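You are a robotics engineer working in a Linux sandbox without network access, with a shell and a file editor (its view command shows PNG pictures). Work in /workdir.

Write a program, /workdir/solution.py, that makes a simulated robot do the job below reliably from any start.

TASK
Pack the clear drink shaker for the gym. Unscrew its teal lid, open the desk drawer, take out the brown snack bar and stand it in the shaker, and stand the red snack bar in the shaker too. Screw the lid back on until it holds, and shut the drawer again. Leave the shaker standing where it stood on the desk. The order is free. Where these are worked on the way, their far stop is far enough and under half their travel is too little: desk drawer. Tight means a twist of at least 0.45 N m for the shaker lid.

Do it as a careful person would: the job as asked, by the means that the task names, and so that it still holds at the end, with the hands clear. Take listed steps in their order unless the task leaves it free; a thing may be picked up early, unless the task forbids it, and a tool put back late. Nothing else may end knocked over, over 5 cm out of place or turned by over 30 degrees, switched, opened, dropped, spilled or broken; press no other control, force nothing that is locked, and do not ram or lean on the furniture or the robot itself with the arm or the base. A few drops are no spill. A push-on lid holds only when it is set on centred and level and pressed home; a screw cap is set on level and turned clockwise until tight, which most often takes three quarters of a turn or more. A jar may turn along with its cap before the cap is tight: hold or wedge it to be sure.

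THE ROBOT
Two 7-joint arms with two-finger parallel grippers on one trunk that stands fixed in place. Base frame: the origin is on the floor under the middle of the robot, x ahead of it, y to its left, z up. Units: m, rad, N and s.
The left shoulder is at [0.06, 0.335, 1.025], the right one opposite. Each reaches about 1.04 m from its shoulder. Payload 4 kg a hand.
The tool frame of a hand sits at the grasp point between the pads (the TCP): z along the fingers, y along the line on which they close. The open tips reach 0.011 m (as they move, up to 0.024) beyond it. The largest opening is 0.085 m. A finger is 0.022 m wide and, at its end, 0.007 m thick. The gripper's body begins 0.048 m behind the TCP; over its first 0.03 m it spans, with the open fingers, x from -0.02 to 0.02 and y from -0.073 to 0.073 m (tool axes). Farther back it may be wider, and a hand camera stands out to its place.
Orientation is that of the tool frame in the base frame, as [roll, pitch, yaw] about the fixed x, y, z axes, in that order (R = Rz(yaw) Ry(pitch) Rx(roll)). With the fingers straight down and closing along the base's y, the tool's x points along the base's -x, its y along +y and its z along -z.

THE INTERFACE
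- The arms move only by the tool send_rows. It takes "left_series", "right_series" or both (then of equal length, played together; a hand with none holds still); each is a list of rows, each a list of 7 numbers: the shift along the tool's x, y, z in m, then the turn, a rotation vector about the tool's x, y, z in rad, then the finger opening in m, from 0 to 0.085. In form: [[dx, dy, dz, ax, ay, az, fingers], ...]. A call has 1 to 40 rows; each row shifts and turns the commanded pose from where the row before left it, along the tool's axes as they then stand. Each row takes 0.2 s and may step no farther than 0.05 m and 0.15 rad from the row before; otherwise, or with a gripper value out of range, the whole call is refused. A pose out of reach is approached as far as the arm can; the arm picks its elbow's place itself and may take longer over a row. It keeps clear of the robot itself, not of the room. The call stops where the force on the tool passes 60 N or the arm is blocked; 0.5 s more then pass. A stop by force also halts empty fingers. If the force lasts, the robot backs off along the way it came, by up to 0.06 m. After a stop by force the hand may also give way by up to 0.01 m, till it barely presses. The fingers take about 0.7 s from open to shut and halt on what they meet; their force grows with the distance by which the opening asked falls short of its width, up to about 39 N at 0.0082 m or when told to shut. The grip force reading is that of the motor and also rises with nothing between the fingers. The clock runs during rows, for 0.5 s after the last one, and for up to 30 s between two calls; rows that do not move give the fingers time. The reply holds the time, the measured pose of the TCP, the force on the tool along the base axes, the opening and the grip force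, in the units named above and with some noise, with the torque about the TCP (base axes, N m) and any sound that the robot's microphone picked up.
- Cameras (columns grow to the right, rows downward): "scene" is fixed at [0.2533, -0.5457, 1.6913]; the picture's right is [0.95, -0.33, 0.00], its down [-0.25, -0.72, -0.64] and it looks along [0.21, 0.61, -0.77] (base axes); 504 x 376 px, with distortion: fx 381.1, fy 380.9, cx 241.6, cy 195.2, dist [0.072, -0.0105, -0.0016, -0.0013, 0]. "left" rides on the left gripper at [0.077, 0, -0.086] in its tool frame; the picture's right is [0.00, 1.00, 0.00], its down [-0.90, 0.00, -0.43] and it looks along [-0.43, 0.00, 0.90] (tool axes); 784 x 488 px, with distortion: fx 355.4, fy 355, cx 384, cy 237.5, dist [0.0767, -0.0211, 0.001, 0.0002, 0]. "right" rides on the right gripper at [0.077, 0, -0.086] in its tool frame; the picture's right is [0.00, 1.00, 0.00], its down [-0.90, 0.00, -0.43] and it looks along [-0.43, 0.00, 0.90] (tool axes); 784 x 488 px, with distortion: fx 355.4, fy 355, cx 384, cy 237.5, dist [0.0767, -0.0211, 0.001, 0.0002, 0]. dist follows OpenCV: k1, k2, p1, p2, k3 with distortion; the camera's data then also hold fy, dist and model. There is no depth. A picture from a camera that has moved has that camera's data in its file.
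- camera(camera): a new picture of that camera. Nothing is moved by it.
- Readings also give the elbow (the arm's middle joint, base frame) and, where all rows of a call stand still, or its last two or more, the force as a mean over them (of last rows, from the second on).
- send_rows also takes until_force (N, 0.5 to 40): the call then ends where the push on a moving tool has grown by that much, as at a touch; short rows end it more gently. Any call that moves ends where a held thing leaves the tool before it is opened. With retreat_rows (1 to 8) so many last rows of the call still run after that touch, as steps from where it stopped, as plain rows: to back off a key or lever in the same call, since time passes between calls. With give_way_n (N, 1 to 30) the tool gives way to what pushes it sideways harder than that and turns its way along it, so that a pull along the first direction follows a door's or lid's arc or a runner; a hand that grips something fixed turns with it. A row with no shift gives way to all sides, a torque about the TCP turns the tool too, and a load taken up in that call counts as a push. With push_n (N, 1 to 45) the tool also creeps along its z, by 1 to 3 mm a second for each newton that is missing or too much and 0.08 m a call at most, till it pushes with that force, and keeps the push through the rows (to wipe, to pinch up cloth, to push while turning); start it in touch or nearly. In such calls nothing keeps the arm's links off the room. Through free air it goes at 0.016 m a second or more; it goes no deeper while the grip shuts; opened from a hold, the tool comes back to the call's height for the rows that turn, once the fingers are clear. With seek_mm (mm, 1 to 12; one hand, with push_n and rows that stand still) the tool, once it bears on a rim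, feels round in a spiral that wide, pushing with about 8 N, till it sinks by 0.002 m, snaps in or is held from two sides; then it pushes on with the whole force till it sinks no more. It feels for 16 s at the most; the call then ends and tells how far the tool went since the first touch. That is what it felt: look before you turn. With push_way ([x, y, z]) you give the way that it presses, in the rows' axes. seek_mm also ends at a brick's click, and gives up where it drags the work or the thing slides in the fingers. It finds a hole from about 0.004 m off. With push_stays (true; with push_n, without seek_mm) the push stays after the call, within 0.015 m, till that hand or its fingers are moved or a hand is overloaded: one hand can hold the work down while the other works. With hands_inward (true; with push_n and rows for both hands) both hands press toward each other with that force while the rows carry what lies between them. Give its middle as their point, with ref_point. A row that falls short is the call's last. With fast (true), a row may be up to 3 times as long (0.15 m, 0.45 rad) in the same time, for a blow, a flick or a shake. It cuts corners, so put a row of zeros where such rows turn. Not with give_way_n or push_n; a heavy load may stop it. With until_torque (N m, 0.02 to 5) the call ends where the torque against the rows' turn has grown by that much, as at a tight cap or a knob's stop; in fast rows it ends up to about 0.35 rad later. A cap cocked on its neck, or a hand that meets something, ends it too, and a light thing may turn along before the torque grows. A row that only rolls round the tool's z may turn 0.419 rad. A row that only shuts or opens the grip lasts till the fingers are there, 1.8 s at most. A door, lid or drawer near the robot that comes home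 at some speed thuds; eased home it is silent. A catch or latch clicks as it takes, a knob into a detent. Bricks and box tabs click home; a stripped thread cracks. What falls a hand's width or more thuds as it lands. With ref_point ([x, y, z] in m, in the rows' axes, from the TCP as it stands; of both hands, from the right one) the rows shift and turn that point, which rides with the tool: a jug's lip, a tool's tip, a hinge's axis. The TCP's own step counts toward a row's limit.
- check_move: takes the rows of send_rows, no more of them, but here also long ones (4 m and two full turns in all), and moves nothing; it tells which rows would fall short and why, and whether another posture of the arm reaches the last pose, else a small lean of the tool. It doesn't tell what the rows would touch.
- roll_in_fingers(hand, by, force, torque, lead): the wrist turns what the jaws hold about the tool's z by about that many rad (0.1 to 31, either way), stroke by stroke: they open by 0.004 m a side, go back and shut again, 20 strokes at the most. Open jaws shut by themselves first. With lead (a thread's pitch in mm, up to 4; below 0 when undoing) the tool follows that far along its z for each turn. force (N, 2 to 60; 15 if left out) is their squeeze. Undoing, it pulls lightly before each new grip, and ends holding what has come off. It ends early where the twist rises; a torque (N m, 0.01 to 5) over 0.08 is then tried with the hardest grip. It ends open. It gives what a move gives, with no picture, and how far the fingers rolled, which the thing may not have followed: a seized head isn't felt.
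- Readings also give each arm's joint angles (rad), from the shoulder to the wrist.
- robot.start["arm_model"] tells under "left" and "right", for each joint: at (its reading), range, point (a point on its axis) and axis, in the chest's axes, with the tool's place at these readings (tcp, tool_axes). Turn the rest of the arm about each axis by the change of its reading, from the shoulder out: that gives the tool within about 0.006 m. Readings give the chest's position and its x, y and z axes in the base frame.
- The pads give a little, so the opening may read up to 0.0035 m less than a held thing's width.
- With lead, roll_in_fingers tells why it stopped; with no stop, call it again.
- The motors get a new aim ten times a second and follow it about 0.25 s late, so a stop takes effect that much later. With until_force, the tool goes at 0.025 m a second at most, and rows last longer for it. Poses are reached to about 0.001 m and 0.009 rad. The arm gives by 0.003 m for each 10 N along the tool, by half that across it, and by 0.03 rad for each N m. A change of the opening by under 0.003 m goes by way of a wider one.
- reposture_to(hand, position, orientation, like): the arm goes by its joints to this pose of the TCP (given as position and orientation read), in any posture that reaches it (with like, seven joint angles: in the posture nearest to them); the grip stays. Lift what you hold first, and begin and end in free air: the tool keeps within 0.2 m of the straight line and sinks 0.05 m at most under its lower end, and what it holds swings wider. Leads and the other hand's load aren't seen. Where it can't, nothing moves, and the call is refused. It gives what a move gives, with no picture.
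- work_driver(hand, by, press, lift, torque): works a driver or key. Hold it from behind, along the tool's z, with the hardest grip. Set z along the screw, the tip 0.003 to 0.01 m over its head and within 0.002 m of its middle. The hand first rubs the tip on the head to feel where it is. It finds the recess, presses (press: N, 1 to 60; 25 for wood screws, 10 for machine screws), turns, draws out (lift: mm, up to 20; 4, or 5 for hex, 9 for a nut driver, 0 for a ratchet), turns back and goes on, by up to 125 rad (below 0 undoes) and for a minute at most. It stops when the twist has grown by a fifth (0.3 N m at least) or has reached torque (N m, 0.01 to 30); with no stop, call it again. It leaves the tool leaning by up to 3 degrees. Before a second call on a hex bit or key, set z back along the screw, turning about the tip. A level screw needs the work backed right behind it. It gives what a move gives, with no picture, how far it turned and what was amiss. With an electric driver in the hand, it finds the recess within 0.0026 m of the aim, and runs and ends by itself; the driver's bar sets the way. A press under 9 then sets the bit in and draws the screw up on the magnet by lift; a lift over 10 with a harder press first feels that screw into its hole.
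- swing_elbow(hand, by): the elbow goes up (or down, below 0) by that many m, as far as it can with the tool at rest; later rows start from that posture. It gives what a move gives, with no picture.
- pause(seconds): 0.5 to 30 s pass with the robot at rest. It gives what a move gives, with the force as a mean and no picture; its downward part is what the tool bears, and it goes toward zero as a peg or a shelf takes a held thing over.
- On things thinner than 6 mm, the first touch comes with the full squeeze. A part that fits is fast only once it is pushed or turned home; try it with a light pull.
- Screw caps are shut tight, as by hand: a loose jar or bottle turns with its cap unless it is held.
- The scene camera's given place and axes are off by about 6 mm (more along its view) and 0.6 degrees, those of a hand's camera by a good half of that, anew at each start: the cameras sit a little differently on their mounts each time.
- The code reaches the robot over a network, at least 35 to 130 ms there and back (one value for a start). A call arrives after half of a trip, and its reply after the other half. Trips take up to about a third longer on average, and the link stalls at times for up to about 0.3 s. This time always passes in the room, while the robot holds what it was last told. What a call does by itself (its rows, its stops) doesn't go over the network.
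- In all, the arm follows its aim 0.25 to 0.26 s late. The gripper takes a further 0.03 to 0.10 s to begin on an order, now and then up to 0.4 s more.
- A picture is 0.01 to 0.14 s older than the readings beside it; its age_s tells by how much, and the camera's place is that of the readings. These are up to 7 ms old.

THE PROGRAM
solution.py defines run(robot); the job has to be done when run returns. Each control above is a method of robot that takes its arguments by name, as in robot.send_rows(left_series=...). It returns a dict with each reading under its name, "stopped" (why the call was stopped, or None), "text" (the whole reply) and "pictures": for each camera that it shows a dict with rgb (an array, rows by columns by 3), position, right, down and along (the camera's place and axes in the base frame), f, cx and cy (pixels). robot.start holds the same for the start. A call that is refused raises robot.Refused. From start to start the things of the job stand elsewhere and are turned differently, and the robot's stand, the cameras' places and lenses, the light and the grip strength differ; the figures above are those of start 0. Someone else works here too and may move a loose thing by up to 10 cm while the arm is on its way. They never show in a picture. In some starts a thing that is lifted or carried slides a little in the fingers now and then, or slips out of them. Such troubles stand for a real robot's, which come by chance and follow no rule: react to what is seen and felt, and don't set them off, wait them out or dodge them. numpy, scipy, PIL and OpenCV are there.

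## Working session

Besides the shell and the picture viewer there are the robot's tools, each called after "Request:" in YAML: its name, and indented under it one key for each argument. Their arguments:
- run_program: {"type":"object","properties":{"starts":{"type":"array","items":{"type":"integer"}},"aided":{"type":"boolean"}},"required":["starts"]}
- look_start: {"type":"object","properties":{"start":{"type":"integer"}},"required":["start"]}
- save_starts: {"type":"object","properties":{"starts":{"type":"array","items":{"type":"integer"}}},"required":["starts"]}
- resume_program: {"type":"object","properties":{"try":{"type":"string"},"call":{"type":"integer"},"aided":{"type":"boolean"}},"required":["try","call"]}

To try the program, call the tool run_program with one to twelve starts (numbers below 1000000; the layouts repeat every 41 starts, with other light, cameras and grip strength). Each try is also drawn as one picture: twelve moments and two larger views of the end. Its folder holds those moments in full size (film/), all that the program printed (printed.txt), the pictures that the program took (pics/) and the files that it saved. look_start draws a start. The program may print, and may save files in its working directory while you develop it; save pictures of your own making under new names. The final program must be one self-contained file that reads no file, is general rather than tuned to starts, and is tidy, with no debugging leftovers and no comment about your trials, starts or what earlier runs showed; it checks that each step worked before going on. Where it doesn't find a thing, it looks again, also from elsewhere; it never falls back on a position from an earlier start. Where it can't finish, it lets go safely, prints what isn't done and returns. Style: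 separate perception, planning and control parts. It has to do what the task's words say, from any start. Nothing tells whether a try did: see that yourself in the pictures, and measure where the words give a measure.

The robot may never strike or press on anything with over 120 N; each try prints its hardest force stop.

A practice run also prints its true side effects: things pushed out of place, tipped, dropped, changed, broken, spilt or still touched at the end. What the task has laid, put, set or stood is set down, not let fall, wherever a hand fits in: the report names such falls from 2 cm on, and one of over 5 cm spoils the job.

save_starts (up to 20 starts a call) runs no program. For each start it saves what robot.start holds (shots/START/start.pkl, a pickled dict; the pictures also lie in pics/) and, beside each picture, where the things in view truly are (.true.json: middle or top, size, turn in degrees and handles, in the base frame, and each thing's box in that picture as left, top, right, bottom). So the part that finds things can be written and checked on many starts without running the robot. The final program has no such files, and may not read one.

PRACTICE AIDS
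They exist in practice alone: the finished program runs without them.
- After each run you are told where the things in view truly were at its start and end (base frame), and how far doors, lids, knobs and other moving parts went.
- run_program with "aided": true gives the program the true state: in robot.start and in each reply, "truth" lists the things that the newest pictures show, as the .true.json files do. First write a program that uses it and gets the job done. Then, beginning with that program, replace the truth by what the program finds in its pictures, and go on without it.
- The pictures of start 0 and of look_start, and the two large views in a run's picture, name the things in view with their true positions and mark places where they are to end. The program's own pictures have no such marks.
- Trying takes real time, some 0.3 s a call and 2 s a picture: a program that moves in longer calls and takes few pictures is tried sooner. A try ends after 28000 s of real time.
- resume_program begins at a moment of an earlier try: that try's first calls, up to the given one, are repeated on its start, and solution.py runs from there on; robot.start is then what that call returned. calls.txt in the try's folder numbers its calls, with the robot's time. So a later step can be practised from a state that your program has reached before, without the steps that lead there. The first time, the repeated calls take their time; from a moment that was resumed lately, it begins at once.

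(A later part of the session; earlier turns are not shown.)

```bash
cd /workdir && cat src/c_plan.py src/d_ctrl.py
```

```text
# ================================================================ planning

class Chain:
    """Kinematics of one arm, for many postures at once."""

    def __init__(self, model, chest):
        self.limits = np.array(model["range"])
        self.zero = np.array(model["at"])
        self.points = np.array(model["point"]) + chest
        self.axes = unit(model["axis"])
        self.cross = np.array([np.cross(np.eye(3), axis) for axis in self.axes])
        self.tool = pose(np.array(model["tcp"]) + chest, turn(turn_of(np.array(model["tool_axes"]).T)))
        tool, points, axes = (a[0] for a in self.frames(np.zeros((1, 7))))
        self.signs = np.sign(axes[np.arange(7), [2, 1, 2, 1, 2, 1, 2]])
        self.upright = tool[:3, :3]
        self.shoulder = np.array([*points[0, :2], points[1, 2]])
        self.upper, self.fore, self.hand = np.diff([*points[[1, 3, 5], 2], tool[2, 3]])

    def frames(self, q):
        """Tool frames, joint points and joint axes."""
        n = len(q)
        rot, shift = np.tile(np.eye(3), (n, 1, 1)), np.zeros((n, 3))
        points, axes = np.empty((n, 7, 3)), np.empty((n, 7, 3))
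        for i, k in enumerate(self.cross):
            points[:, i] = rot @ self.points[i] + shift
            axes[:, i] = rot @ self.axes[i]
            angle = (q[:, i] - self.zero[i])[:, None, None]
            rot = rot @ (np.eye(3) + np.sin(angle) * k + (1 - np.cos(angle)) * (k @ k))
            shift = points[:, i] - rot @ self.points[i]
        tool = np.tile(np.eye(4), (n, 1, 1))
        tool[:, :3, :3], tool[:, :3, 3] = rot, shift
        return tool @ self.tool, points, axes

    def track(self, goals, q, rounds=3):
        """The nearest postures that reach the goals, and which of them do."""
        for i in range(rounds + 1):
            tool, points, axes = self.frames(q)
            twist = np.cross(tool[:, :3, :3], goals[:, :3, :3], axis=1).sum(2) / 2
            error = np.hstack([goals[:, :3, 3] - tool[:, :3, 3], 0.3 * twist])
            if i == rounds:
                return q, np.linalg.norm(error, axis=1) < 0.002
            rows = np.concatenate([np.cross(axes, tool[:, None, :3, 3] - points), 0.3 * axes], axis=2)
            normal = np.swapaxes(rows, 1, 2) @ rows + 1e-4 * np.eye(6)
            step = (rows @ np.linalg.solve(normal, error[..., None]))[..., 0]
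            step /= np.maximum(1.0, np.abs(step).max(1, keepdims=True) / 0.3)
            q = np.clip(q + step, self.limits[:, 0], self.limits[:, 1])

    def postures(self, goals, swivels=(0.0, 0.5, -0.5, 1.0, -1.0)):
        """Postures with the elbow on the upper side for each goal, and the goal's index for each posture."""
        line = goals[:, :3, 3] - self.hand * goals[:, :3, 2] - self.shoulder
        span = np.linalg.norm(line, axis=1)
        index = np.flatnonzero((span < self.upper + self.fore - 0.004) & (span > 0.25))
        if not len(index):
            return np.empty((0, 7)), index
        swivel = np.tile(swivels, len(index))[:, None]
        index = np.repeat(index, len(swivels))
        line, span = line[index], span[index, None]
        along = line / span
        side = unit(np.cross(UP, along) + 1e-9)
        out = np.cos(swivel) * np.cross(along, side) + np.sin(swivel) * side
        part = (span ** 2 + self.upper ** 2 - self.fore ** 2) / (2 * span)
        elbow = part * along + np.sqrt(self.upper ** 2 - part ** 2) * out
        a, b = unit(elbow), unit(line - elbow)
        hinge = unit(np.cross(a, b))
        inner = np.stack([np.cross(hinge, a), hinge, a], axis=2)
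        outer = np.stack([np.cross(hinge, b), hinge, b], axis=1) @ goals[index, :3, :3] @ self.upright.T
        bend = np.arccos((a * b).sum(1))
        q = np.vstack([np.column_stack([self._zyz(inner, s), bend, self._zyz(outer, t)])
                       for s in (1, -1) for t in (1, -1)]) * self.signs
        index = np.tile(index, 4)
        keep = (self.slack(q) > 0.05).all(1)
        q, reached = self.track(goals[index[keep]], q[keep], 4)
        return q[reached], index[keep][reached]

    @staticmethod
    def _zyz(m, sign):
        return np.column_stack([np.arctan2(sign * m[:, 1, 2], sign * m[:, 0, 2]),
                                sign * np.arccos(np.clip(m[:, 2, 2], -1, 1)),
                                np.arctan2(sign * m[:, 2, 1], -sign * m[:, 2, 0])])

    def slack(self, q):
        return np.minimum(q - self.limits[:, 0], self.limits[:, 1] - q)

    def strain(self, q):
        """Grows near the joints' ends and near a straight elbow or wrist."""
        near_end = np.clip(1 - self.slack(q) / [0.6, 0.4, 0.6, 0.5, 0.6, 0.4, 0.6], 0, None)
        return 3 * (near_end ** 2).sum(1) + 0.6 * np.clip(1 - np.abs(q[:, 5]) / 0.35, 0, None)


# Balls (x, y, z, radius) that cover the hand, in the tool frame.
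HAND_BALLS = np.array([
    [0, 0, -0.075, 0.036], [0, 0.048, -0.065, 0.026], [0, -0.048, -0.065, 0.026], [0, 0, -0.115, 0.042],
    [0, 0, -0.16, 0.046], [0, 0, -0.21, 0.046], [0, 0, -0.26, 0.046], [0, 0, -0.31, 0.055],
    [0.083, 0, -0.102, 0.028], [0.062, 0.022, -0.17, 0.034], [0.062, -0.022, -0.17, 0.034], [-0.05, 0, -0.11, 0.022]])


def finger_balls(opening):
    return np.array([[0, side * (opening / 2 + out), z, radius] for side in (1, -1)
                     for out, z, radius in ((0.003, 0.004, 0.010), (0.012, -0.028, 0.016))])


def shaker_balls():
    return np.array([[0, 0, z, SHAKER_RADIUS] for z in (0.035, 0.068, 0.102, 0.135)])


def lid_balls():
    return np.column_stack([ring(0.027, 0.0, 6), np.full(6, 0.012)])


def bar_balls():
    return np.array([[x, 0, 0, 0.015] for x in np.linspace(-0.048, 0.048, 5)])


def placed(frame, balls):
    return np.column_stack([carry(frame, balls[:, :3]), balls[:, 3]])


def arm_balls(chain, q, extra):
    """Centres (postures by balls by 3) and radii of the balls that cover an arm with its fingers and load."""
    tool, points, _ = chain.frames(q)
    own = np.vstack([HAND_BALLS, extra])
    centres = [np.einsum("nij,kj->nki", tool[:, :3, :3], own[:, :3]) + tool[:, None, :3, 3]]
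    for first, second, shares in ((1, 3, (0.42, 0.56, 0.7, 0.85, 1.0)), (3, 5, (0.2, 0.4, 0.6, 0.8))):
        centres.append(np.stack([points[:, first] + s * (points[:, second] - points[:, first]) for s in shares], 1))
    return np.concatenate(centres, 1), np.concatenate([own[:, 3], np.full(9, 0.052)])


def box_distance(points, low, high):
    beyond = np.maximum(np.subtract(low, points), np.subtract(points, high))
    return np.linalg.norm(np.maximum(beyond, 0), axis=-1) + np.minimum(beyond.max(-1), 0)


def post_distance(points, middle, radius, bottom, top):
    radial = np.linalg.norm(points[..., :2] - middle, axis=-1)
    return box_distance(np.stack([radial, points[..., 2]], -1), (-9, bottom), (radius, top))


class Room:
    """What the arms keep clear of: the robot's stand, the desk with all on it, and the drawer."""

    def __init__(self):
        self.desk = None
        self.pulled = 0.0
        self.things = {}

    def distance(self, points, ignore=()):
        found = [box_distance(points, *PLATE),
                 post_distance(points, (-0.05, 0), 0.04, 0, 2.0), post_distance(points, (0, 0), 0.1, 0, 0.7),
                 post_distance(points, (0.06, 0.33), 0.055, 0.7, 1.07), post_distance(points, (0.06, -0.33), 0.055, 0.7, 1.07),
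                 points[..., 0] + 0.22, 0.92 - np.abs(points[..., 1])]
        if self.desk is None:
            found.append(points[..., 2] - 1.0)
        else:
            p = carry(inverse(self.desk), points)
            front = DRAWER_FRONT - (0.0 if "drawer" in ignore else self.pulled)
            outer = DRAWER_HALF + DRAWER_WALL
            case = np.minimum(box_distance(p, (DRAWER_FRONT, -0.6, 0), (0.45, 0.5, 0.75)),
                              box_distance(p, (front, -outer, 0.62), (0, outer, DRAWER_RIM)))
            hollow = box_distance(p, (front + DRAWER_WALL, -DRAWER_HALF, DRAWER_FLOOR), (0.1, DRAWER_HALF, 2))
            found += [np.maximum(case, -hollow),
                      box_distance(p, (DESK_EDGE - 0.004, -0.73, DESK_LIP[1]), (0.45, 0.62, DESK_TOP)),
                      box_distance(p, (DESK_LIP[0], -0.73, DESK_LIP[1]), (0.45, 0.62, 0.745)),
                      box_distance(p, (0.21, -0.34, 0.75), (0.45, 0.05, 0.81)), 0.40 - p[..., 0],
                      post_distance(p, LAMP, 0.13, 0.75, 1.2), post_distance(p, LAMP, 0.24, 1.17, 1.55)]
        for name, balls in self.things.items():
            if name not in ignore:
                found.append(ball_distance(points, balls))
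        return np.min(found, axis=0)


def ball_distance(points, balls):
    square = (points ** 2).sum(-1)[..., None] + (balls[:, :3] ** 2).sum(-1) - 2 * points @ balls[:, :3].T
    return (np.sqrt(np.maximum(square, 0)) - balls[:, 3]).min(-1)


class Planner:
    """Finds postures and paths for one arm in the room."""

    def __init__(self, chain, room):
        self.chain, self.room = chain, room
        self.random = np.random.default_rng(0)

    def clearance(self, q, extra, other=None, ignore=()):
        centres, radii = arm_balls(self.chain, q, extra)
        distance = self.room.distance(centres, ignore)
        if other is not None:
            distance = np.minimum(distance, ball_distance(centres, other))
        return (distance - radii).min(1)

    def follow(self, routes, q, extra, other=None, ignore=(), margin=0.004):
        """Cost (infinite where it fails) and end posture of following straight legs through each route's poses."""
        q, worst = q.copy(), np.zeros(len(q))
        alive = np.arange(len(q))
        for leg in range(max(1, routes.shape[1] - 1)):
            a, b = routes[:, leg], routes[:, min(leg + 1, routes.shape[1] - 1)]
            if not len(alive):
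                break
            length = np.linalg.norm((b - a)[alive, :3, 3], axis=1).max()
            angle = np.linalg.norm(turn_of(np.swapaxes(a[alive, :3, :3], 1, 2) @ b[alive, :3, :3]), axis=1).max()
            count = int(np.ceil(max(length / 0.035, angle / 0.2)))
            for share in np.linspace(0, 1, count + 1)[min(leg, 1):]:
                if not len(alive):
                    break
                q[alive], reached = self.chain.track(blend(a[alive], b[alive], share), q[alive])
                free = self.clearance(q[alive], extra, other, ignore)
                cost = self.chain.strain(q[alive]) + 1.5 * np.clip(1 - free / 0.04, 0, None) ** 2
                worst[alive] = np.maximum(worst[alive], cost)
                alive = alive[reached & (free > margin) & (self.chain.slack(q[alive]) > 0.08).all(1)]
        cost = np.full(len(q), np.inf)
        cost[alive] = worst[alive]
        return cost, q

    def rank(self, routes, prices, near, extra, other=None, ignore=(), margin=0.004):
        """For each route the cost, first posture and last posture of the best way to follow it."""
        routes = np.asarray(routes)
        q, index = self.chain.postures(routes[:, 0])
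        best = np.full(len(routes), np.inf)
        first, last = np.zeros((len(routes), 7)), np.zeros((len(routes), 7))
        if len(q):
            cost, end = self.follow(routes[index], q, extra, other, ignore, margin)
            _, points, _ = self.chain.frames(q)
            cost += np.asarray(prices)[index] + 0.05 * np.abs(q - near).sum(1) + 1.5 * (1.45 - points[:, 3, 2])
            for k in np.argsort(-cost):
                best[index[k]], first[index[k]], last[index[k]] = cost[k], q[k], end[k]
        return best, first, last

    def transit(self, start, goal, extra, other, ignore=()):
        """Postures to pass through, by joint moves, from start to goal; None where no clear way is found."""
        ends = np.array([start, goal])
        end_tips = self.chain.frames(ends)[0][:, :3, 3]
        end_room = self.clearance(ends, extra, other, ignore)

        def clear(a, b):
            """Which joint moves keep their distance; near the two ends less distance will do."""
            share = np.linspace(0, 1, 2 + int(np.abs(b - a).max() / 0.07))[1:, None]
            q = (a[:, None] * (1 - share) + b[:, None] * share).reshape(-1, 7)
            tips = self.chain.frames(q)[0][:, :3, 3]
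            away = np.linalg.norm(tips[:, None] - end_tips, axis=2)
            wanted = np.minimum(0.04, (end_room - 0.003 + 0.15 * away).min(1))
            good = self.clearance(q, extra, other, ignore) > wanted
            good &= tips[:, 2] > min(end_tips[:, 2].min(), 0.9) - 0.02
            return good.reshape(len(a), -1).all(1)

        def nearest(nodes, q):
            return np.linalg.norm(q[:, None] - nodes, axis=2).argmin(1)

        if clear(ends[:1], ends[1:])[0]:
            return [goal]
        trees = [[[start]], [[goal]]]
        for attempt in range(50):
            grown, far = trees[attempt % 2], trees[1 - attempt % 2]
            nodes, far_nodes = (np.array([way[-1] for way in tree]) for tree in (grown, far))
            wish = start + self.random.random((40, 1)) * (goal - start)
            wish += (0.35 + 0.02 * attempt) * self.random.standard_normal((40, 7))
            wish = np.clip(wish, self.chain.limits[:, 0] + 0.15, self.chain.limits[:, 1] - 0.15)
            parent = nearest(nodes, wish)
            step = wish - nodes[parent]
            new = nodes[parent] + unit(step) * self.random.uniform(0.2, 0.8, (40, 1))
            good = clear(nodes[parent], new) & (self.chain.slack(new) > 0.1).all(1)
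            if not good.any():
                continue
            ways = [grown[p] + [q] for p, q in zip(parent[good], new[good])]
            grown += ways
            partner = nearest(far_nodes, new[good])
            joined = [way + far[p][::-1] for way, p, ok in zip(ways, partner, clear(new[good], far_nodes[partner])) if ok]
            if joined:
                way = np.array(min(joined, key=lambda w: np.linalg.norm(np.diff(w, axis=0), axis=1).sum()))
                way, kept = way[::-1] if attempt % 2 else way, []
                while len(way) > 1:
                    direct = clear(np.tile(way[0], (len(way) - 1, 1)), way[1:])
                    way = way[1 + np.flatnonzero(direct).max(initial=0):]
                    kept.append(way[0])
                return kept
        return None


def tip_reach(opening):
    """How far the fingertips stand beyond the TCP."""
    return 0.024 - 0.013 * (opening / WIDE) ** 2.2


def drawer_reach(desk):
    """How far the drawer can come out before its front nears the robot's plate."""
    outer = DRAWER_HALF + DRAWER_WALL
    for pulled in np.arange(0.0, DRAWER_TRAVEL + 0.001, 0.002):
        front = [(DRAWER_FRONT - pulled, y, 0.72) for y in np.linspace(-outer, outer, 80)]
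        front += [HANDLE + (-pulled - 0.006, y, 0.04) for y in (-0.055, 0.055)]
        if box_distance(carry(desk, front), *PLATE).min() < 0.008:
            return pulled
    return DRAWER_TRAVEL


def handle_routes(desk, pulled, goal):
    """Ways to take the drawer by its handle and slide it, with their prices."""
    routes, prices = [], []
    for tilt, lean, roll in itertools.product(deg([52, 60, 70, 80]), deg([0, 15, -15, 30, -30]), deg([90, -90])):
        grip = desk @ pose(HANDLE - [pulled, 0, 0], aim(0, tilt, roll)) @ spin(y=lean) @ pose([0, 0, -0.015])
        end = shifted(grip, (pulled - goal) * desk[:3, 0])
        routes.append([backed(grip, 0.05), grip, end, backed(end, 0.025)])
        prices.append(abs(lean) + abs(tilt - deg(70)))
    return routes, prices


def panel_routes(desk, pulled, goal):
    """Ways to take the drawer by the top of its front panel and slide it, with their prices."""
    routes, prices = [], []
    for side, lean, roll in itertools.product((-0.22, -0.1, 0.05, 0.2), deg([0, 25, -25, 45, -45]), deg([90, -90])):
        place = [DRAWER_FRONT + DRAWER_WALL / 2 - pulled, side, DRAWER_RIM]
        grip = desk @ pose(place, aim(0, 0, roll)) @ spin(y=lean)
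        end = shifted(grip, (pulled - goal) * desk[:3, 0])
        routes.append([shifted(grip, 0.06 * UP), grip, end, shifted(end, 0.06 * UP)])
        prices.append(abs(lean))
    return routes, prices


def viewpoints(target, azimuths, slopes, distances):
    """Tool poses from which the hand's camera looks down at a point."""
    camera = inverse(pose(CAMERA_PLACE) @ spin(y=CAMERA_PITCH))
    return [[backed(pose(target, aim(azimuth, np.pi / 2 - slope, roll)), distance) @ camera]
            for azimuth, slope, distance, roll in itertools.product(azimuths, slopes, distances, (0, np.pi))]


def over_desk(desk, point):
    """How far a point lies outside the desk's front edge."""
    return max(0.0, DESK_EDGE + 0.05 - carry(inverse(desk), point)[0])


def shaker_grip(shaker, azimuth):
    return pose(shaker[:3, 3] + 0.075 * UP, aim(azimuth, deg(87))) @ pose([0, 0, -0.001])


def work_poses(side, tips):
    """Tool poses at which the hand on one side can hold the shaker for the other, its mouth tipped toward that one."""
    return [pose([x, y, 0.90], aim(-side * azimuth, deg(87))) @ spin(z=side * tip)
            for x, y, azimuth, tip in itertools.product((0.5, 0.58, 0.66, 0.74), (-0.14, 0, 0.14, 0.28),
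                                                        deg([15, 40, 65]), tips)]


def lid_grip(lid, azimuth, tilt=0.0, roll=0.0):
    """A grip across the lid, whose frame is at the middle of its lower edge."""
    axes = aim(azimuth, tilt, roll)
    height = 0.005 + tip_reach(2 * LID_RADIUS) * np.cos(tilt) + 0.011 * np.sin(tilt)
    return lid @ pose([0, 0, height] - 0.004 * np.sin(tilt) * level(azimuth), axes)


def bar_grip(bar, surface, tilt, along, roll, skew):
    """A grip across the width of a lying bar, whose x points to the end that stays free."""
    axes = aim(heading(bar[:3, 0]) + skew, tilt, roll)
    place = carry(bar, [along, 0, 0]) - 0.014 * axes[:, 2]
    place[2] = surface + 0.003 + tip_reach(BAR_WIDTH) * np.cos(tilt) + 0.011 * abs(np.sin(tilt))
    return pose(place, axes)


def bar_grips(bar, surface, skews):
    """Grips across a lying bar: for each the bar's frame, the tool's pose and a price."""
    return [(bar @ spin(z=end), bar_grip(bar @ spin(z=end), surface, tilt, along, roll, skew),
             0.4 * abs(tilt) + 10 * abs(along + 0.026) + 3 * abs(skew))
            for end, tilt, along, roll, skew in itertools.product(
                (0, np.pi), deg([-15, 0, 15, 30, 42, 52, 60, 67]), (-0.012, -0.024, -0.034), (0, np.pi), deg(skews))]


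def drag_routes(bar, surface, way):
    """Ways to set the shut fingertips on a bar and draw it along, with their prices."""
    routes, prices = [], []
    for along, slant, tilt, roll, length, swing in itertools.product(
            (-0.036, 0.0, 0.036), deg([0, 25, -25, 50, -50]), deg([30, 45, 55, 62, 68]), (0, np.pi), (0.03, 0.06), (0,)):
        axes = aim(heading(-way) + slant, tilt, roll)
        tip = tip_reach(0) * axes[:, 2] - 0.011 * np.sign(axes[2, 0]) * axes[:, 0]
        touch = pose([*carry(bar, [along, 0, 0])[:2], surface + BAR_THICK] - tip, axes)
        above, end = shifted(touch, 0.006 * UP), shifted(touch, length * way)
        routes.append([backed(above, 0.1), above, touch, end, shifted(backed(end, 0.05), 0.005 * UP)])
        prices.append(0.3 * tilt + 0.3 * abs(slant) - 10 * length)
    return routes, prices


def fin_grip(overlap):
    """In a bar's frame: the tool pointing at its free end, closing on its thickness, the tips so far over it."""
    return pose([BAR_LENGTH / 2 + tip_reach(0) - overlap, 0, 0], np.array([[0, 0, -1], [1, 0, 0], [0, -1, 0]]))


def slide_in(shaker, height, flip):
    """Tool poses that bring a bar held by its fin into the tipped shaker, its foot so high over the axis."""
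    axis = shaker[:3, 2]
    upper = unit(UP - axis[2] * axis)
    reach = BAR_LENGTH - BAR_FIN + tip_reach(0)
    route = []
    for depth, foot, hand in ((-0.025, height, height), (0.06, height, height), (reach + 0.011, height - 0.006, 0.0)):
        tip = carry(shaker, [0, 0, SHAKER_RIM - depth]) + foot * upper
        z = unit(-reach * axis + (foot - hand) * upper)
        x = unit(np.cross(flip * upper, z))
        route.append(pose(tip - reach * z, np.column_stack([x, np.cross(z, x), z])))
    return route

# ================================================================ control

class Slipped(Trouble):
    """What a hand held has left it."""


class Arm:
    """One arm: its readings, what it holds, and the robot calls that move it."""

    def __init__(self, robot, hand, readings, room):
        self.robot, self.hand, self.readings, self.room = robot, hand, readings, room
        self.side = 1 if hand == "left" else -1
        self.chain = Chain(robot.start["arm_model"][hand], np.array(robot.start["chest position"]))
        self.planner = Planner(self.chain, room)
        self.other = None
        self.opening = WIDE
        self.command = self.tool
        self.thing, self.held, self.load, self.least = None, None, np.empty((0, 4)), 0.0

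    def read(self, name):
        return np.array(self.readings[f"{self.hand}_{name}"], float)

    @property
    def tool(self):
        return pose(self.read("position"), Rotation.from_euler("xyz", self.read("orientation")).as_matrix())

    @property
    def joints(self):
        return self.read("joint angles")

    @property
    def width(self):
        return float(self.read("width"))

    def extra(self):
        return np.vstack([finger_balls(self.width), self.load])

    def balls(self, posture=None, bare=False):
        """The balls that cover the arm; bare leaves out the fingers and what they hold."""
        q = self.joints if posture is None else posture
        centres, radii = arm_balls(self.chain, q[None], np.empty((0, 4)) if bare else self.extra())
        return np.column_stack([centres[0], radii])

    def hold(self, thing, frame, balls):
        """Note that the fingers hold a thing, which is at this frame."""
        self.thing, self.held = thing, inverse(self.tool) @ frame
        self.load, self.least = placed(self.held, balls), max(0.5 * self.width, self.width - 0.02)
        self.room.things.pop(thing, None)

    def forget(self):
        self.thing, self.held, self.load, self.least = None, None, np.empty((0, 4)), 0.0

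    def call(self, name, **arguments):
        try:
            reply = getattr(self.robot, name)(**arguments)
        except self.robot.Refused as refusal:
            raise Trouble(f"{name} was refused: {refusal}") from refusal
        self.readings.update(reply)
        for arm in (self, self.other):
            if arm.width < arm.least:
                thing, self.command = arm.thing, self.tool
                arm.forget()
                raise Slipped(f"the {thing} left the {arm.hand} hand")
        return reply

    def send(self, rows, **options):
        for i in range(0, len(rows), 40):
            reply = self.call("send_rows", **{f"{self.hand}_series": rows[i:i + 40]}, **options)
            if reply["stopped"]:
                break
        return reply

    def rows(self, route, step, angle):
        rows, here = [], self.command
        for goal in route:
            length, swing = gap(here, goal)
            count = max(1, int(np.ceil(max(length / step, swing / angle))))
            marks = [blend(here, goal, share) for share in np.linspace(0, 1, count + 1)]
            for a, b in zip(marks, marks[1:]):
                move = inverse(a) @ b
                rows.append([float(x) for x in (*move[:3, 3], *turn_of(move[:3, :3]), self.opening)])
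            here = goal
        return rows

    def feel(self, *route, step=0.006, angle=0.1, **options):
        """Straight legs through the poses; tells whether something stopped the hand on the way."""
        stopped = bool(self.send(self.rows(route, step, angle), **options)["stopped"])
        length, swing = gap(self.tool, route[-1])
        astray = stopped or "push_n" in options or length > 0.012 or swing > 0.06
        self.command = self.tool if astray else route[-1]
        return stopped

    def glide(self, *route, step=0.02, angle=0.1):
        """Straight legs through the poses, in free air."""
        self.feel(*route, step=step, angle=angle)
        length, swing = gap(self.tool, route[-1])
        if length > 0.015 or swing > 0.08:
            raise Trouble(f"the {self.hand} hand fell short of its goal")

    def fingers(self, opening):
        """Set the opening, which lets go of what is held, and tell the width reached."""
        if opening > 0:
            self.forget()
        self.opening = float(opening)
        self.send([[0.0] * 6 + [self.opening]] * 2)
        return self.width

    def can_follow(self, *route, ignore=(), margin=0.002):
        cost, _ = self.planner.follow(np.array([[self.tool, *route]]), self.joints[None], self.extra(),
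                                      self.other.balls(bare=True), ignore, margin)
        return bool(np.isfinite(cost[0]))

    def travel(self, posture):
        """Go to a posture by joint moves on a clear way."""
        if np.abs(posture - self.joints).max() < 0.03:
            return
        way = self.planner.transit(self.joints, posture, self.extra(), self.other.balls())
        if way is None:
            raise Trouble(f"no clear way for the {self.hand} arm")
        for goal in way:
            start = self.joints
            count = int(np.ceil(np.abs(goal - start).max() / 0.9))
            for share in np.linspace(0, 1, count + 1)[1:]:
                q = start + share * (goal - start)
                tool = self.chain.frames(q[None])[0][0]
                reply = self.call("reposture_to", hand=self.hand, position=tool[:3, 3].tolist(), like=q.tolist(),
                                  orientation=Rotation.from_matrix(tool[:3, :3]).as_euler("xyz").tolist())
                self.command = tool
                if reply["stopped"] or gap(self.tool, tool)[0] > 0.02:
                    self.command = self.tool
                    raise Trouble(f"the {self.hand} arm was stopped on its way")

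    def picture(self, camera=None):
        return self.call("camera", camera=camera or self.hand)["pictures"][camera or self.hand]
```

```bash
cd /workdir && sed -n 1,380p src/e_job.py
```

```text
# ================================================================ the job

HANDLE_RANGE = 0.13
STROKE = 2.6
TIGHT = 0.70
TIP = deg(58)


def best_route(arms, routes, prices, opening=None, ignore=(), margin=0.004):
    """The arm, the route's number and the first posture of the cheapest route that can be followed, or None."""
    options = []
    for arm in arms:
        extra = arm.extra() if opening is None else finger_balls(opening)
        cost, first, _ = arm.planner.rank(routes, prices, arm.joints, extra, arm.other.balls(), ignore, margin)
        options.append((cost.min(), arm, int(cost.argmin()), first[cost.argmin()]))
    cost, *choice = min(options, key=lambda option: option[0])
    return choice if np.isfinite(cost) else None


def best_meeting(holder, costs, postures, routes, prices, extra):
    """Of the holder's postures the best one at which the other arm can follow one of the routes that belong to it.

    Gives the posture's number, that route and the other arm's first posture.
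    """
    worker = holder.other
    usable = np.flatnonzero(np.isfinite(costs))
    usable = usable[np.argsort(costs[usable])][:40]
    if len(usable):
        routes = np.array([routes(k) for k in usable])
        alone = worker.planner.rank(routes.reshape(-1, *routes.shape[2:]), np.tile(prices, len(usable)),
                                    worker.joints, extra)[0]
        total = costs[usable] + alone.reshape(len(usable), -1).min(1)
        for k in np.argsort(total)[:np.isfinite(total).sum()]:
            other = holder.balls(postures[usable[k]], bare=True)
            cost, first, _ = worker.planner.rank(routes[k], prices, worker.joints, extra, other, margin=0.0)
            if np.isfinite(cost.min()):
                return usable[k], routes[k, cost.argmin()], first[cost.argmin()]
    raise Trouble("the hands find no place to meet")


class Job:
    """The steps of the job, and what is known of the things between them."""

    def __init__(self, robot):
        self.room, readings = Room(), dict(robot.start)
        self.arms = [Arm(robot, hand, readings, self.room) for hand in HANDS]
        self.arms[0].other, self.arms[1].other = self.arms[::-1]
        self.eyes = Eyes(robot.start["pictures"])
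        self.shaker = None
        self.home = None
        self.taken = None
        self.tipper = None
        self.capped = True
        self.lid = None
        self.bars = {}
        self.packed = []

    # ---------------------------------------------------------------- looking

    def view(self, arm):
        return self.eyes.view(arm.hand, arm.picture(), arm.tool, arm.width, arm.other.balls())

    def overview(self):
        self.park(*self.arms)
        arms = np.vstack([arm.balls() for arm in self.arms])
        return [self.eyes.view("scene", self.arms[0].picture("scene"), hidden=arms), *map(self.view, self.arms)]

    def view_from(self, target, slopes, distances):
        """A view of a point from the free hand that gets there best, or None."""
        free = [arm for arm in self.arms if arm.thing is None]
        ahead = heading(self.room.desk[:3, 0])
        turns = deg([0, 20, -20, 45, -45])
        routes = viewpoints(target, ahead + turns, deg(slopes), distances)
        choice = best_route(free, routes, np.repeat(np.abs(turns), len(routes) // len(turns)), margin=0.03)
        if choice is None:
            return None
        self.park(choice[0].other)
        choice[0].travel(choice[2])
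        return self.view(choice[0])

    def search_desk(self, find):
        """Look over the desk, and then along it from nearer, till a finder gives something."""
        found = find(self.overview())
        for side in (0.0, 0.25, -0.25):
            if found is None:
                view = self.view_from(carry(self.room.desk, [0, side, DESK_TOP]), (50, 65), (0.4, 0.5))
                found = view and find([view])
        return found

    def search_drawer(self, find):
        """Look into the drawer, from above and under the desk's edge, till a finder gives something."""
        for side, (depth, slopes) in itertools.product((-0.13, 0.13), ((-0.26, (55, 65)), (-0.15, (28, 34)))):
            view = self.view_from(carry(self.room.desk, [depth, side, DRAWER_FLOOR]), slopes, (0.33, 0.4))
            found = view and find([view])
            if found is not None:
                return found
        return None

    def note_shaker(self, frame):
        self.shaker, self.room.things["shaker"] = frame, placed(frame, shaker_balls())

    def note_lid(self, frame):
        self.lid, self.room.things["lid"] = frame, placed(frame @ pose([0, 0, LID_HEIGHT / 2]), lid_balls())

    def note_bar(self, name, frame):
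        self.bars[name], self.room.things[name] = frame, placed(frame, bar_balls())

    def locate_shaker(self):
        found = self.search_desk(lambda views: self.eyes.shaker(views, self.room, self.capped, self.shaker))
        if found is None:
            raise Trouble("the shaker is not to be seen")
        self.note_shaker(found)

    def locate_bar(self, name):
        places = [(self.search_desk, DESK_TOP), (self.search_drawer, DRAWER_FLOOR)][:1 + (self.room.pulled > 0.1)]
        for search, surface in places[::-1] if name == "brown bar" else places:
            found = search(lambda views: self.eyes.bar(views, self.room, name, surface))
            if found is not None:
                return self.note_bar(name, found)
        raise Trouble(f"the {name} is not to be seen")

    def survey(self):
        views = self.overview()
        self.room.desk = self.eyes.desk(views)
        if self.room.desk is None:
            raise Trouble("the desk is not to be seen")
        self.locate_shaker()
        self.locate_bar("red bar")

    def close_in(self, arm, thing, route, find, ignore=()):
        """Follow a route up to its last pose, looking at the thing from each pose and shifting the rest with it.

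        Gives the thing's frame and the shift; the shift is None where the thing calls for a new plan.
        """
        shift, seen = np.eye(4), thing
        for stop in route[:-1]:
            arm.glide(shift @ stop)
            seen = find([self.view(arm)], seen)
            if seen is None:
                return None, None
            shift = seen @ inverse(thing)
            length, swing = gap(thing, seen)
            if length > 0.025 or swing > 0.25 or not arm.can_follow(shift @ stop, shift @ route[-1], ignore=ignore,
                                                                   margin=-0.002):
                return seen, None
        arm.glide(shift @ route[-2])
        return seen, shift

    # ---------------------------------------------------------------- arms

    def park(self, *arms):
        """Bring arms out of each other's way, to where their cameras overlook the desk."""
        for arm in arms:
            place = [0.42, 0.48 * arm.side, 1.18]
            if np.linalg.norm(arm.tool[:3, 3] - place) > 0.02:
                poses = [[pose(place, aim(-deg(35) * arm.side, deg(tilt), np.pi))] for tilt in (32, 38)]
                choice = best_route([arm], poses, (0, 0))
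                if choice is None:
                    raise Trouble(f"the {arm.hand} arm cannot be parked")
                arm.travel(choice[2])

    def withdraw(self, arm, *legs):
        """Leave by the first of some shifts that is clear."""
        for shift in legs:
            if arm.can_follow(shifted(arm.command, shift)):
                return arm.glide(shifted(arm.command, shift))

    # ---------------------------------------------------------------- drawer

    def slide_drawer(self, goal, by_handle, to_stop=False):
        """One haul of the drawer; to_stop goes on gently till it meets its stop."""
        desk, inward = self.room.desk, self.room.desk[:3, 0]
        routes, prices = (handle_routes if by_handle else panel_routes)(desk, self.room.pulled, goal)
        opening = 0.028 if by_handle else 0.05
        self.park(*self.arms)
        pulled, self.room.pulled = self.room.pulled, 0.0
        choice = best_route(self.arms, routes, prices, opening, margin=-0.006)
        self.room.pulled = pulled
        if choice is None:
            raise Trouble("no hand reaches the drawer")
        arm, number, posture = choice
        before, grip = routes[number][:2]
        arm.fingers(opening)
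        arm.travel(posture)
        arm.glide(before)
        if by_handle and arm.feel(backed(grip, -0.025), until_force=5):
            self.note_drawer_front(arm)
            arm.glide(backed(arm.tool, 0.007))
        elif not by_handle:
            arm.feel(grip, until_force=8)
        low, high = (0.008, 0.018) if by_handle else (0.02, 0.032)
        if not low < arm.fingers(0) < high:
            arm.fingers(opening)
            arm.glide(before)
            raise Trouble("the fingers missed the drawer")
        start = arm.tool
        way = np.sign(pulled - goal) * inward
        length = abs(pulled - goal)
        arm.feel(shifted(arm.command, (length - 0.025 * to_stop) * way), step=0.012)
        if to_stop:
            arm.feel(shifted(arm.command, 0.045 * way), step=0.003, until_force=12)
        self.room.pulled = pulled - (arm.tool[:3, 3] - start[:3, 3]) @ inward
        kept = arm.width > low
        arm.command = arm.tool
        arm.fingers(opening)
        if by_handle:
            arm.glide(backed(arm.command, 0.025))
            self.withdraw(arm, -0.03 * arm.command[:3, 2])
        else:
            arm.glide(shifted(arm.command, 0.06 * UP))
        if not kept or abs(self.room.pulled - goal) > 0.02:
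            raise Trouble("the drawer did not follow the hand")

    def note_drawer_front(self, arm):
        """The fingertips touch the drawer's front: this tells where the desk is, or how far out the drawer."""
        tips = [(x, y * (arm.width / 2 + 0.007), tip_reach(arm.width)) for x in (-0.011, 0.011) for y in (-1, 1)]
        front = carry(inverse(self.room.desk) @ arm.tool, tips)[:, 0].max()
        error = front - (DRAWER_FRONT - self.room.pulled)
        if self.room.pulled == 0 and abs(error) < 0.02:
            self.room.desk = self.room.desk @ pose([error, 0, 0])

    def open_drawer(self):
        if self.room.pulled < HANDLE_RANGE - 0.025:
            self.slide_drawer(HANDLE_RANGE, by_handle=True)
        reach = drawer_reach(self.room.desk)
        self.slide_drawer(reach, by_handle=False, to_stop=reach == DRAWER_TRAVEL)

    def shut_drawer(self):
        if self.room.pulled > HANDLE_RANGE + 0.025:
            self.slide_drawer(HANDLE_RANGE, by_handle=False)
        if self.room.pulled > 0.004:
            self.slide_drawer(0.0, by_handle=True, to_stop=True)
        if self.room.pulled > 0.008:
            raise Trouble("the drawer stands ajar")

    # ---------------------------------------------------------------- shaker

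    def shaker_plan(self, arms):
        """The arm, the route to the shaker and its first posture, for a grip from which it can be carried and tipped."""
        options = []
        for arm in arms:
            routes, prices = [], []
            for slant, azimuth in itertools.product(deg(np.arange(-60, 61, 12)), deg([15, 60])):
                grip = shaker_grip(self.shaker, heading(self.shaker[:3, 3] - arm.chain.shoulder) + slant)
                work = pose([0.62, 0.05, 0.9], aim(-arm.side * azimuth, deg(87)))
                routes.append([shifted(backed(grip, 0.16), 0.06 * UP), backed(grip, 0.075), grip,
                               shifted(grip, 0.04 * UP), work, work @ spin(z=arm.side * TIP)])
                prices.append(0.3 * abs(slant))
            cost, first, _ = arm.planner.rank(routes, prices, arm.joints, finger_balls(WIDE), ignore=("shaker",))
            options.append((cost.min(), arm, routes[cost.argmin()][:3], first[cost.argmin()]))
        cost, *choice = min(options, key=lambda option: option[0])
        return choice if np.isfinite(cost) else None

    def take_shaker(self, arms):
        """Grip the shaker from the side with one of the arms and lift it."""
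        for _ in range(4):
            plan = self.shaker_plan(arms)
            if plan is None:
                raise Trouble("no hand reaches the shaker")
            arm, route, posture = plan
            self.park(arm.other)
            arm.fingers(WIDE)
            arm.travel(posture)
            seen, shift = self.close_in(arm, self.shaker, route, ignore=("shaker",),
                                        find=lambda views, near: self.eyes.shaker(views, self.room, self.capped, near))
            if seen is None:
                self.locate_shaker()
                continue
            self.note_shaker(seen)
            if shift is None:
                continue
            arm.feel(shift @ route[-1], step=0.005, until_force=4)
            seen = self.eyes.shaker([self.view(arm)], self.room, self.capped, seen)
            if seen is not None:
                self.note_shaker(seen)
            offset = carry(inverse(arm.tool), self.shaker[:3, 3] + 0.075 * UP)
            if offset[2] < 0.007 and 0.074 < arm.fingers(0) < 0.083:
                self.shaker, self.taken = shifted(self.shaker, -offset[1] * arm.tool[:3, 1]), arm.tool
                self.home = self.shaker if self.home is None else self.home
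                arm.hold("shaker", self.shaker, shaker_balls())
                arm.glide(shifted(arm.command, 0.04 * UP), step=0.008)
                return arm
            arm.fingers(WIDE)
            arm.glide(backed(arm.command, 0.075), step=0.008)
        raise Trouble("the shaker could not be gripped")

    def present(self, holder, tips, routes, prices, extra):
        """Carry the shaker to where the other hand can work on it; gives that hand's route, and brings it there."""
        poses = work_poses(holder.side, tips)
        legs = np.array([[holder.tool, blend(holder.tool, work, 1.0) @ spin(z=-holder.side * tip), work]
                         for work, tip in zip(poses, itertools.cycle(tips))])
        costs, ends = holder.planner.follow(legs, np.tile(holder.joints, (len(legs), 1)), holder.extra(),
                                            holder.other.balls())
        costs += [3 * over_desk(self.room.desk, work[:3, 3]) for work in poses]
        number, route, posture = best_meeting(holder, costs, ends, lambda k: routes(poses[k] @ holder.held), prices, extra)
        holder.glide(*legs[number, 1:], angle=0.07)
        holder.other.travel(posture)
        shift = holder.tool @ inverse(poses[number])
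        return [shift @ stop for stop in route]

    def return_shaker(self, arm):
        """Set the shaker down where it stood; where the arm cannot get there, where it was last taken from."""
        upright = pose(arm.command[:3, 3], aim(heading(arm.command[:3, 2]), deg(87)))
        down = shifted(self.taken, self.home[:3, 3] - self.shaker[:3, 3])
        if not arm.can_follow(upright, shifted(down, 0.04 * UP), shifted(down, 0.015 * UP)):
            down = self.taken
        arm.glide(upright, shifted(down, 0.04 * UP), angle=0.07)
        if not arm.feel(shifted(down, -0.02 * UP), step=0.004, until_force=4):
            raise Trouble("the shaker found no ground")
        frame = arm.tool @ arm.held
        arm.fingers(WIDE)
        self.note_shaker(pose([*frame[:2, 3], DESK_TOP]))
        arm.glide(backed(arm.command, 0.06), step=0.008)
        self.withdraw(arm, 0.05 * UP - 0.08 * arm.command[:3, 2], 0.05 * UP)

    # ---------------------------------------------------------------- lid

    @staticmethod
    def twisting_routes(shaker):
        """Ways to come down on the lid and turn it a stroke clockwise."""
        lid = shaker @ pose([0, 0, LID_TOP - LID_HEIGHT])
        grips = [lid_grip(lid, azimuth) for azimuth in deg(np.arange(0, 360, 60))]
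        return [[backed(grip, 0.06), grip, grip @ spin(z=STROKE / 2), grip @ spin(z=STROKE)] for grip in grips]

    def grip_lid(self, arm, grip):
        arm.feel(grip, until_force=6)
        if not 0.071 < arm.fingers(0) < 0.08:
            arm.fingers(WIDE)
            arm.glide(backed(arm.command, 0.05))
            raise Trouble("the fingers missed the lid")

    def unscrew(self, arm, route):
        """Turn the lid anticlockwise, stroke by stroke, till it lifts; it is left on the neck, the hand open."""
        above, end, middle, start = route
        arm.glide(above, backed(middle, 0.06), backed(start, 0.06), angle=0.14)
        for stroke in range(5):
            self.grip_lid(arm, start)
            rise = 0.0016 * (stroke + 1) if stroke < 2 else 0.003
            arm.glide(backed(middle, rise - 0.0008), backed(end, rise), angle=0.14)
            free = stroke > 0 and not arm.feel(backed(arm.command, 0.012), step=0.003, until_force=6)
            if free:
                arm.feel(backed(arm.command, -0.016), step=0.003, until_force=3)
            arm.fingers(WIDE)
            if free:
                return
            start = backed(route[3], rise)
            arm.glide(backed(middle, rise), start, angle=0.14)
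        raise Trouble("the lid does not come off")

    def free_spots(self):
        """Free places on the desk, and their prices."""
        spots = carry(self.room.desk, [(x, y, DESK_TOP) for x in (-0.098, -0.02) for y in np.arange(-0.42, 0.34, 0.06)])
        crowd = [self.shaker[:3, 3]] + [balls[:, :3].mean(0) for balls in self.room.things.values()
                                        if balls[0, 2] > DESK_TOP]
        lanes = np.array([point + share * unit((arm.chain.shoulder - point) * [1, 1, 0])
                          for point in crowd for arm in self.arms for share in (0.06, 0.12, 0.18)])
        near, lane = (np.linalg.norm((spots[:, None] - points)[..., :2], axis=2).min(1) for points in (np.array(crowd), lanes))
        prices = 12 * np.clip(0.22 - near, 0, None) + 12 * np.clip(0.14 - lane, 0, None)
        return spots[near > 0.125], prices[near > 0.125]

    def lift_lid(self, arm, lid):
        """Lift the loose lid off the neck, with the fingers as slanted as the reach to the desk will need."""
        spots, prices = self.free_spots()
        outward = heading(carry(inverse(lid), arm.chain.shoulder)) + np.pi
        options = []
        for tilt, roll in itertools.product(deg([0, 30, 48, 62]), (0, np.pi)):
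            downs = [lid_grip(pose(spot), heading(spot - arm.chain.shoulder), tilt, roll) for spot in spots]
            laying = arm.planner.rank([[shifted(down, 0.05 * UP), down] for down in downs], prices, arm.joints,
                                      finger_balls(WIDE), margin=0.002)[0].min()
            grips = [lid_grip(lid, outward + slant, tilt, roll) for slant in deg([0, 35, -35, 70, -70])]
            routes = [[backed(grip, 0.06), grip, shifted(grip, 0.04 * lid[:3, 2])] for grip in grips]
            cost, first, _ = arm.planner.rank(routes, np.zeros(len(routes)), arm.joints, finger_balls(WIDE),
                                              arm.other.balls(bare=True), margin=0.002)
            options.append((laying + cost.min() + 0.5 * tilt, routes[cost.argmin()], first[cost.argmin()]))
        cost, (before, grip, lifted), posture = min(options, key=lambda option: option[0])
        if not np.isfinite(cost):
            raise Trouble("there is no place for the lid")
        arm.travel(posture)
        arm.glide(before)
```

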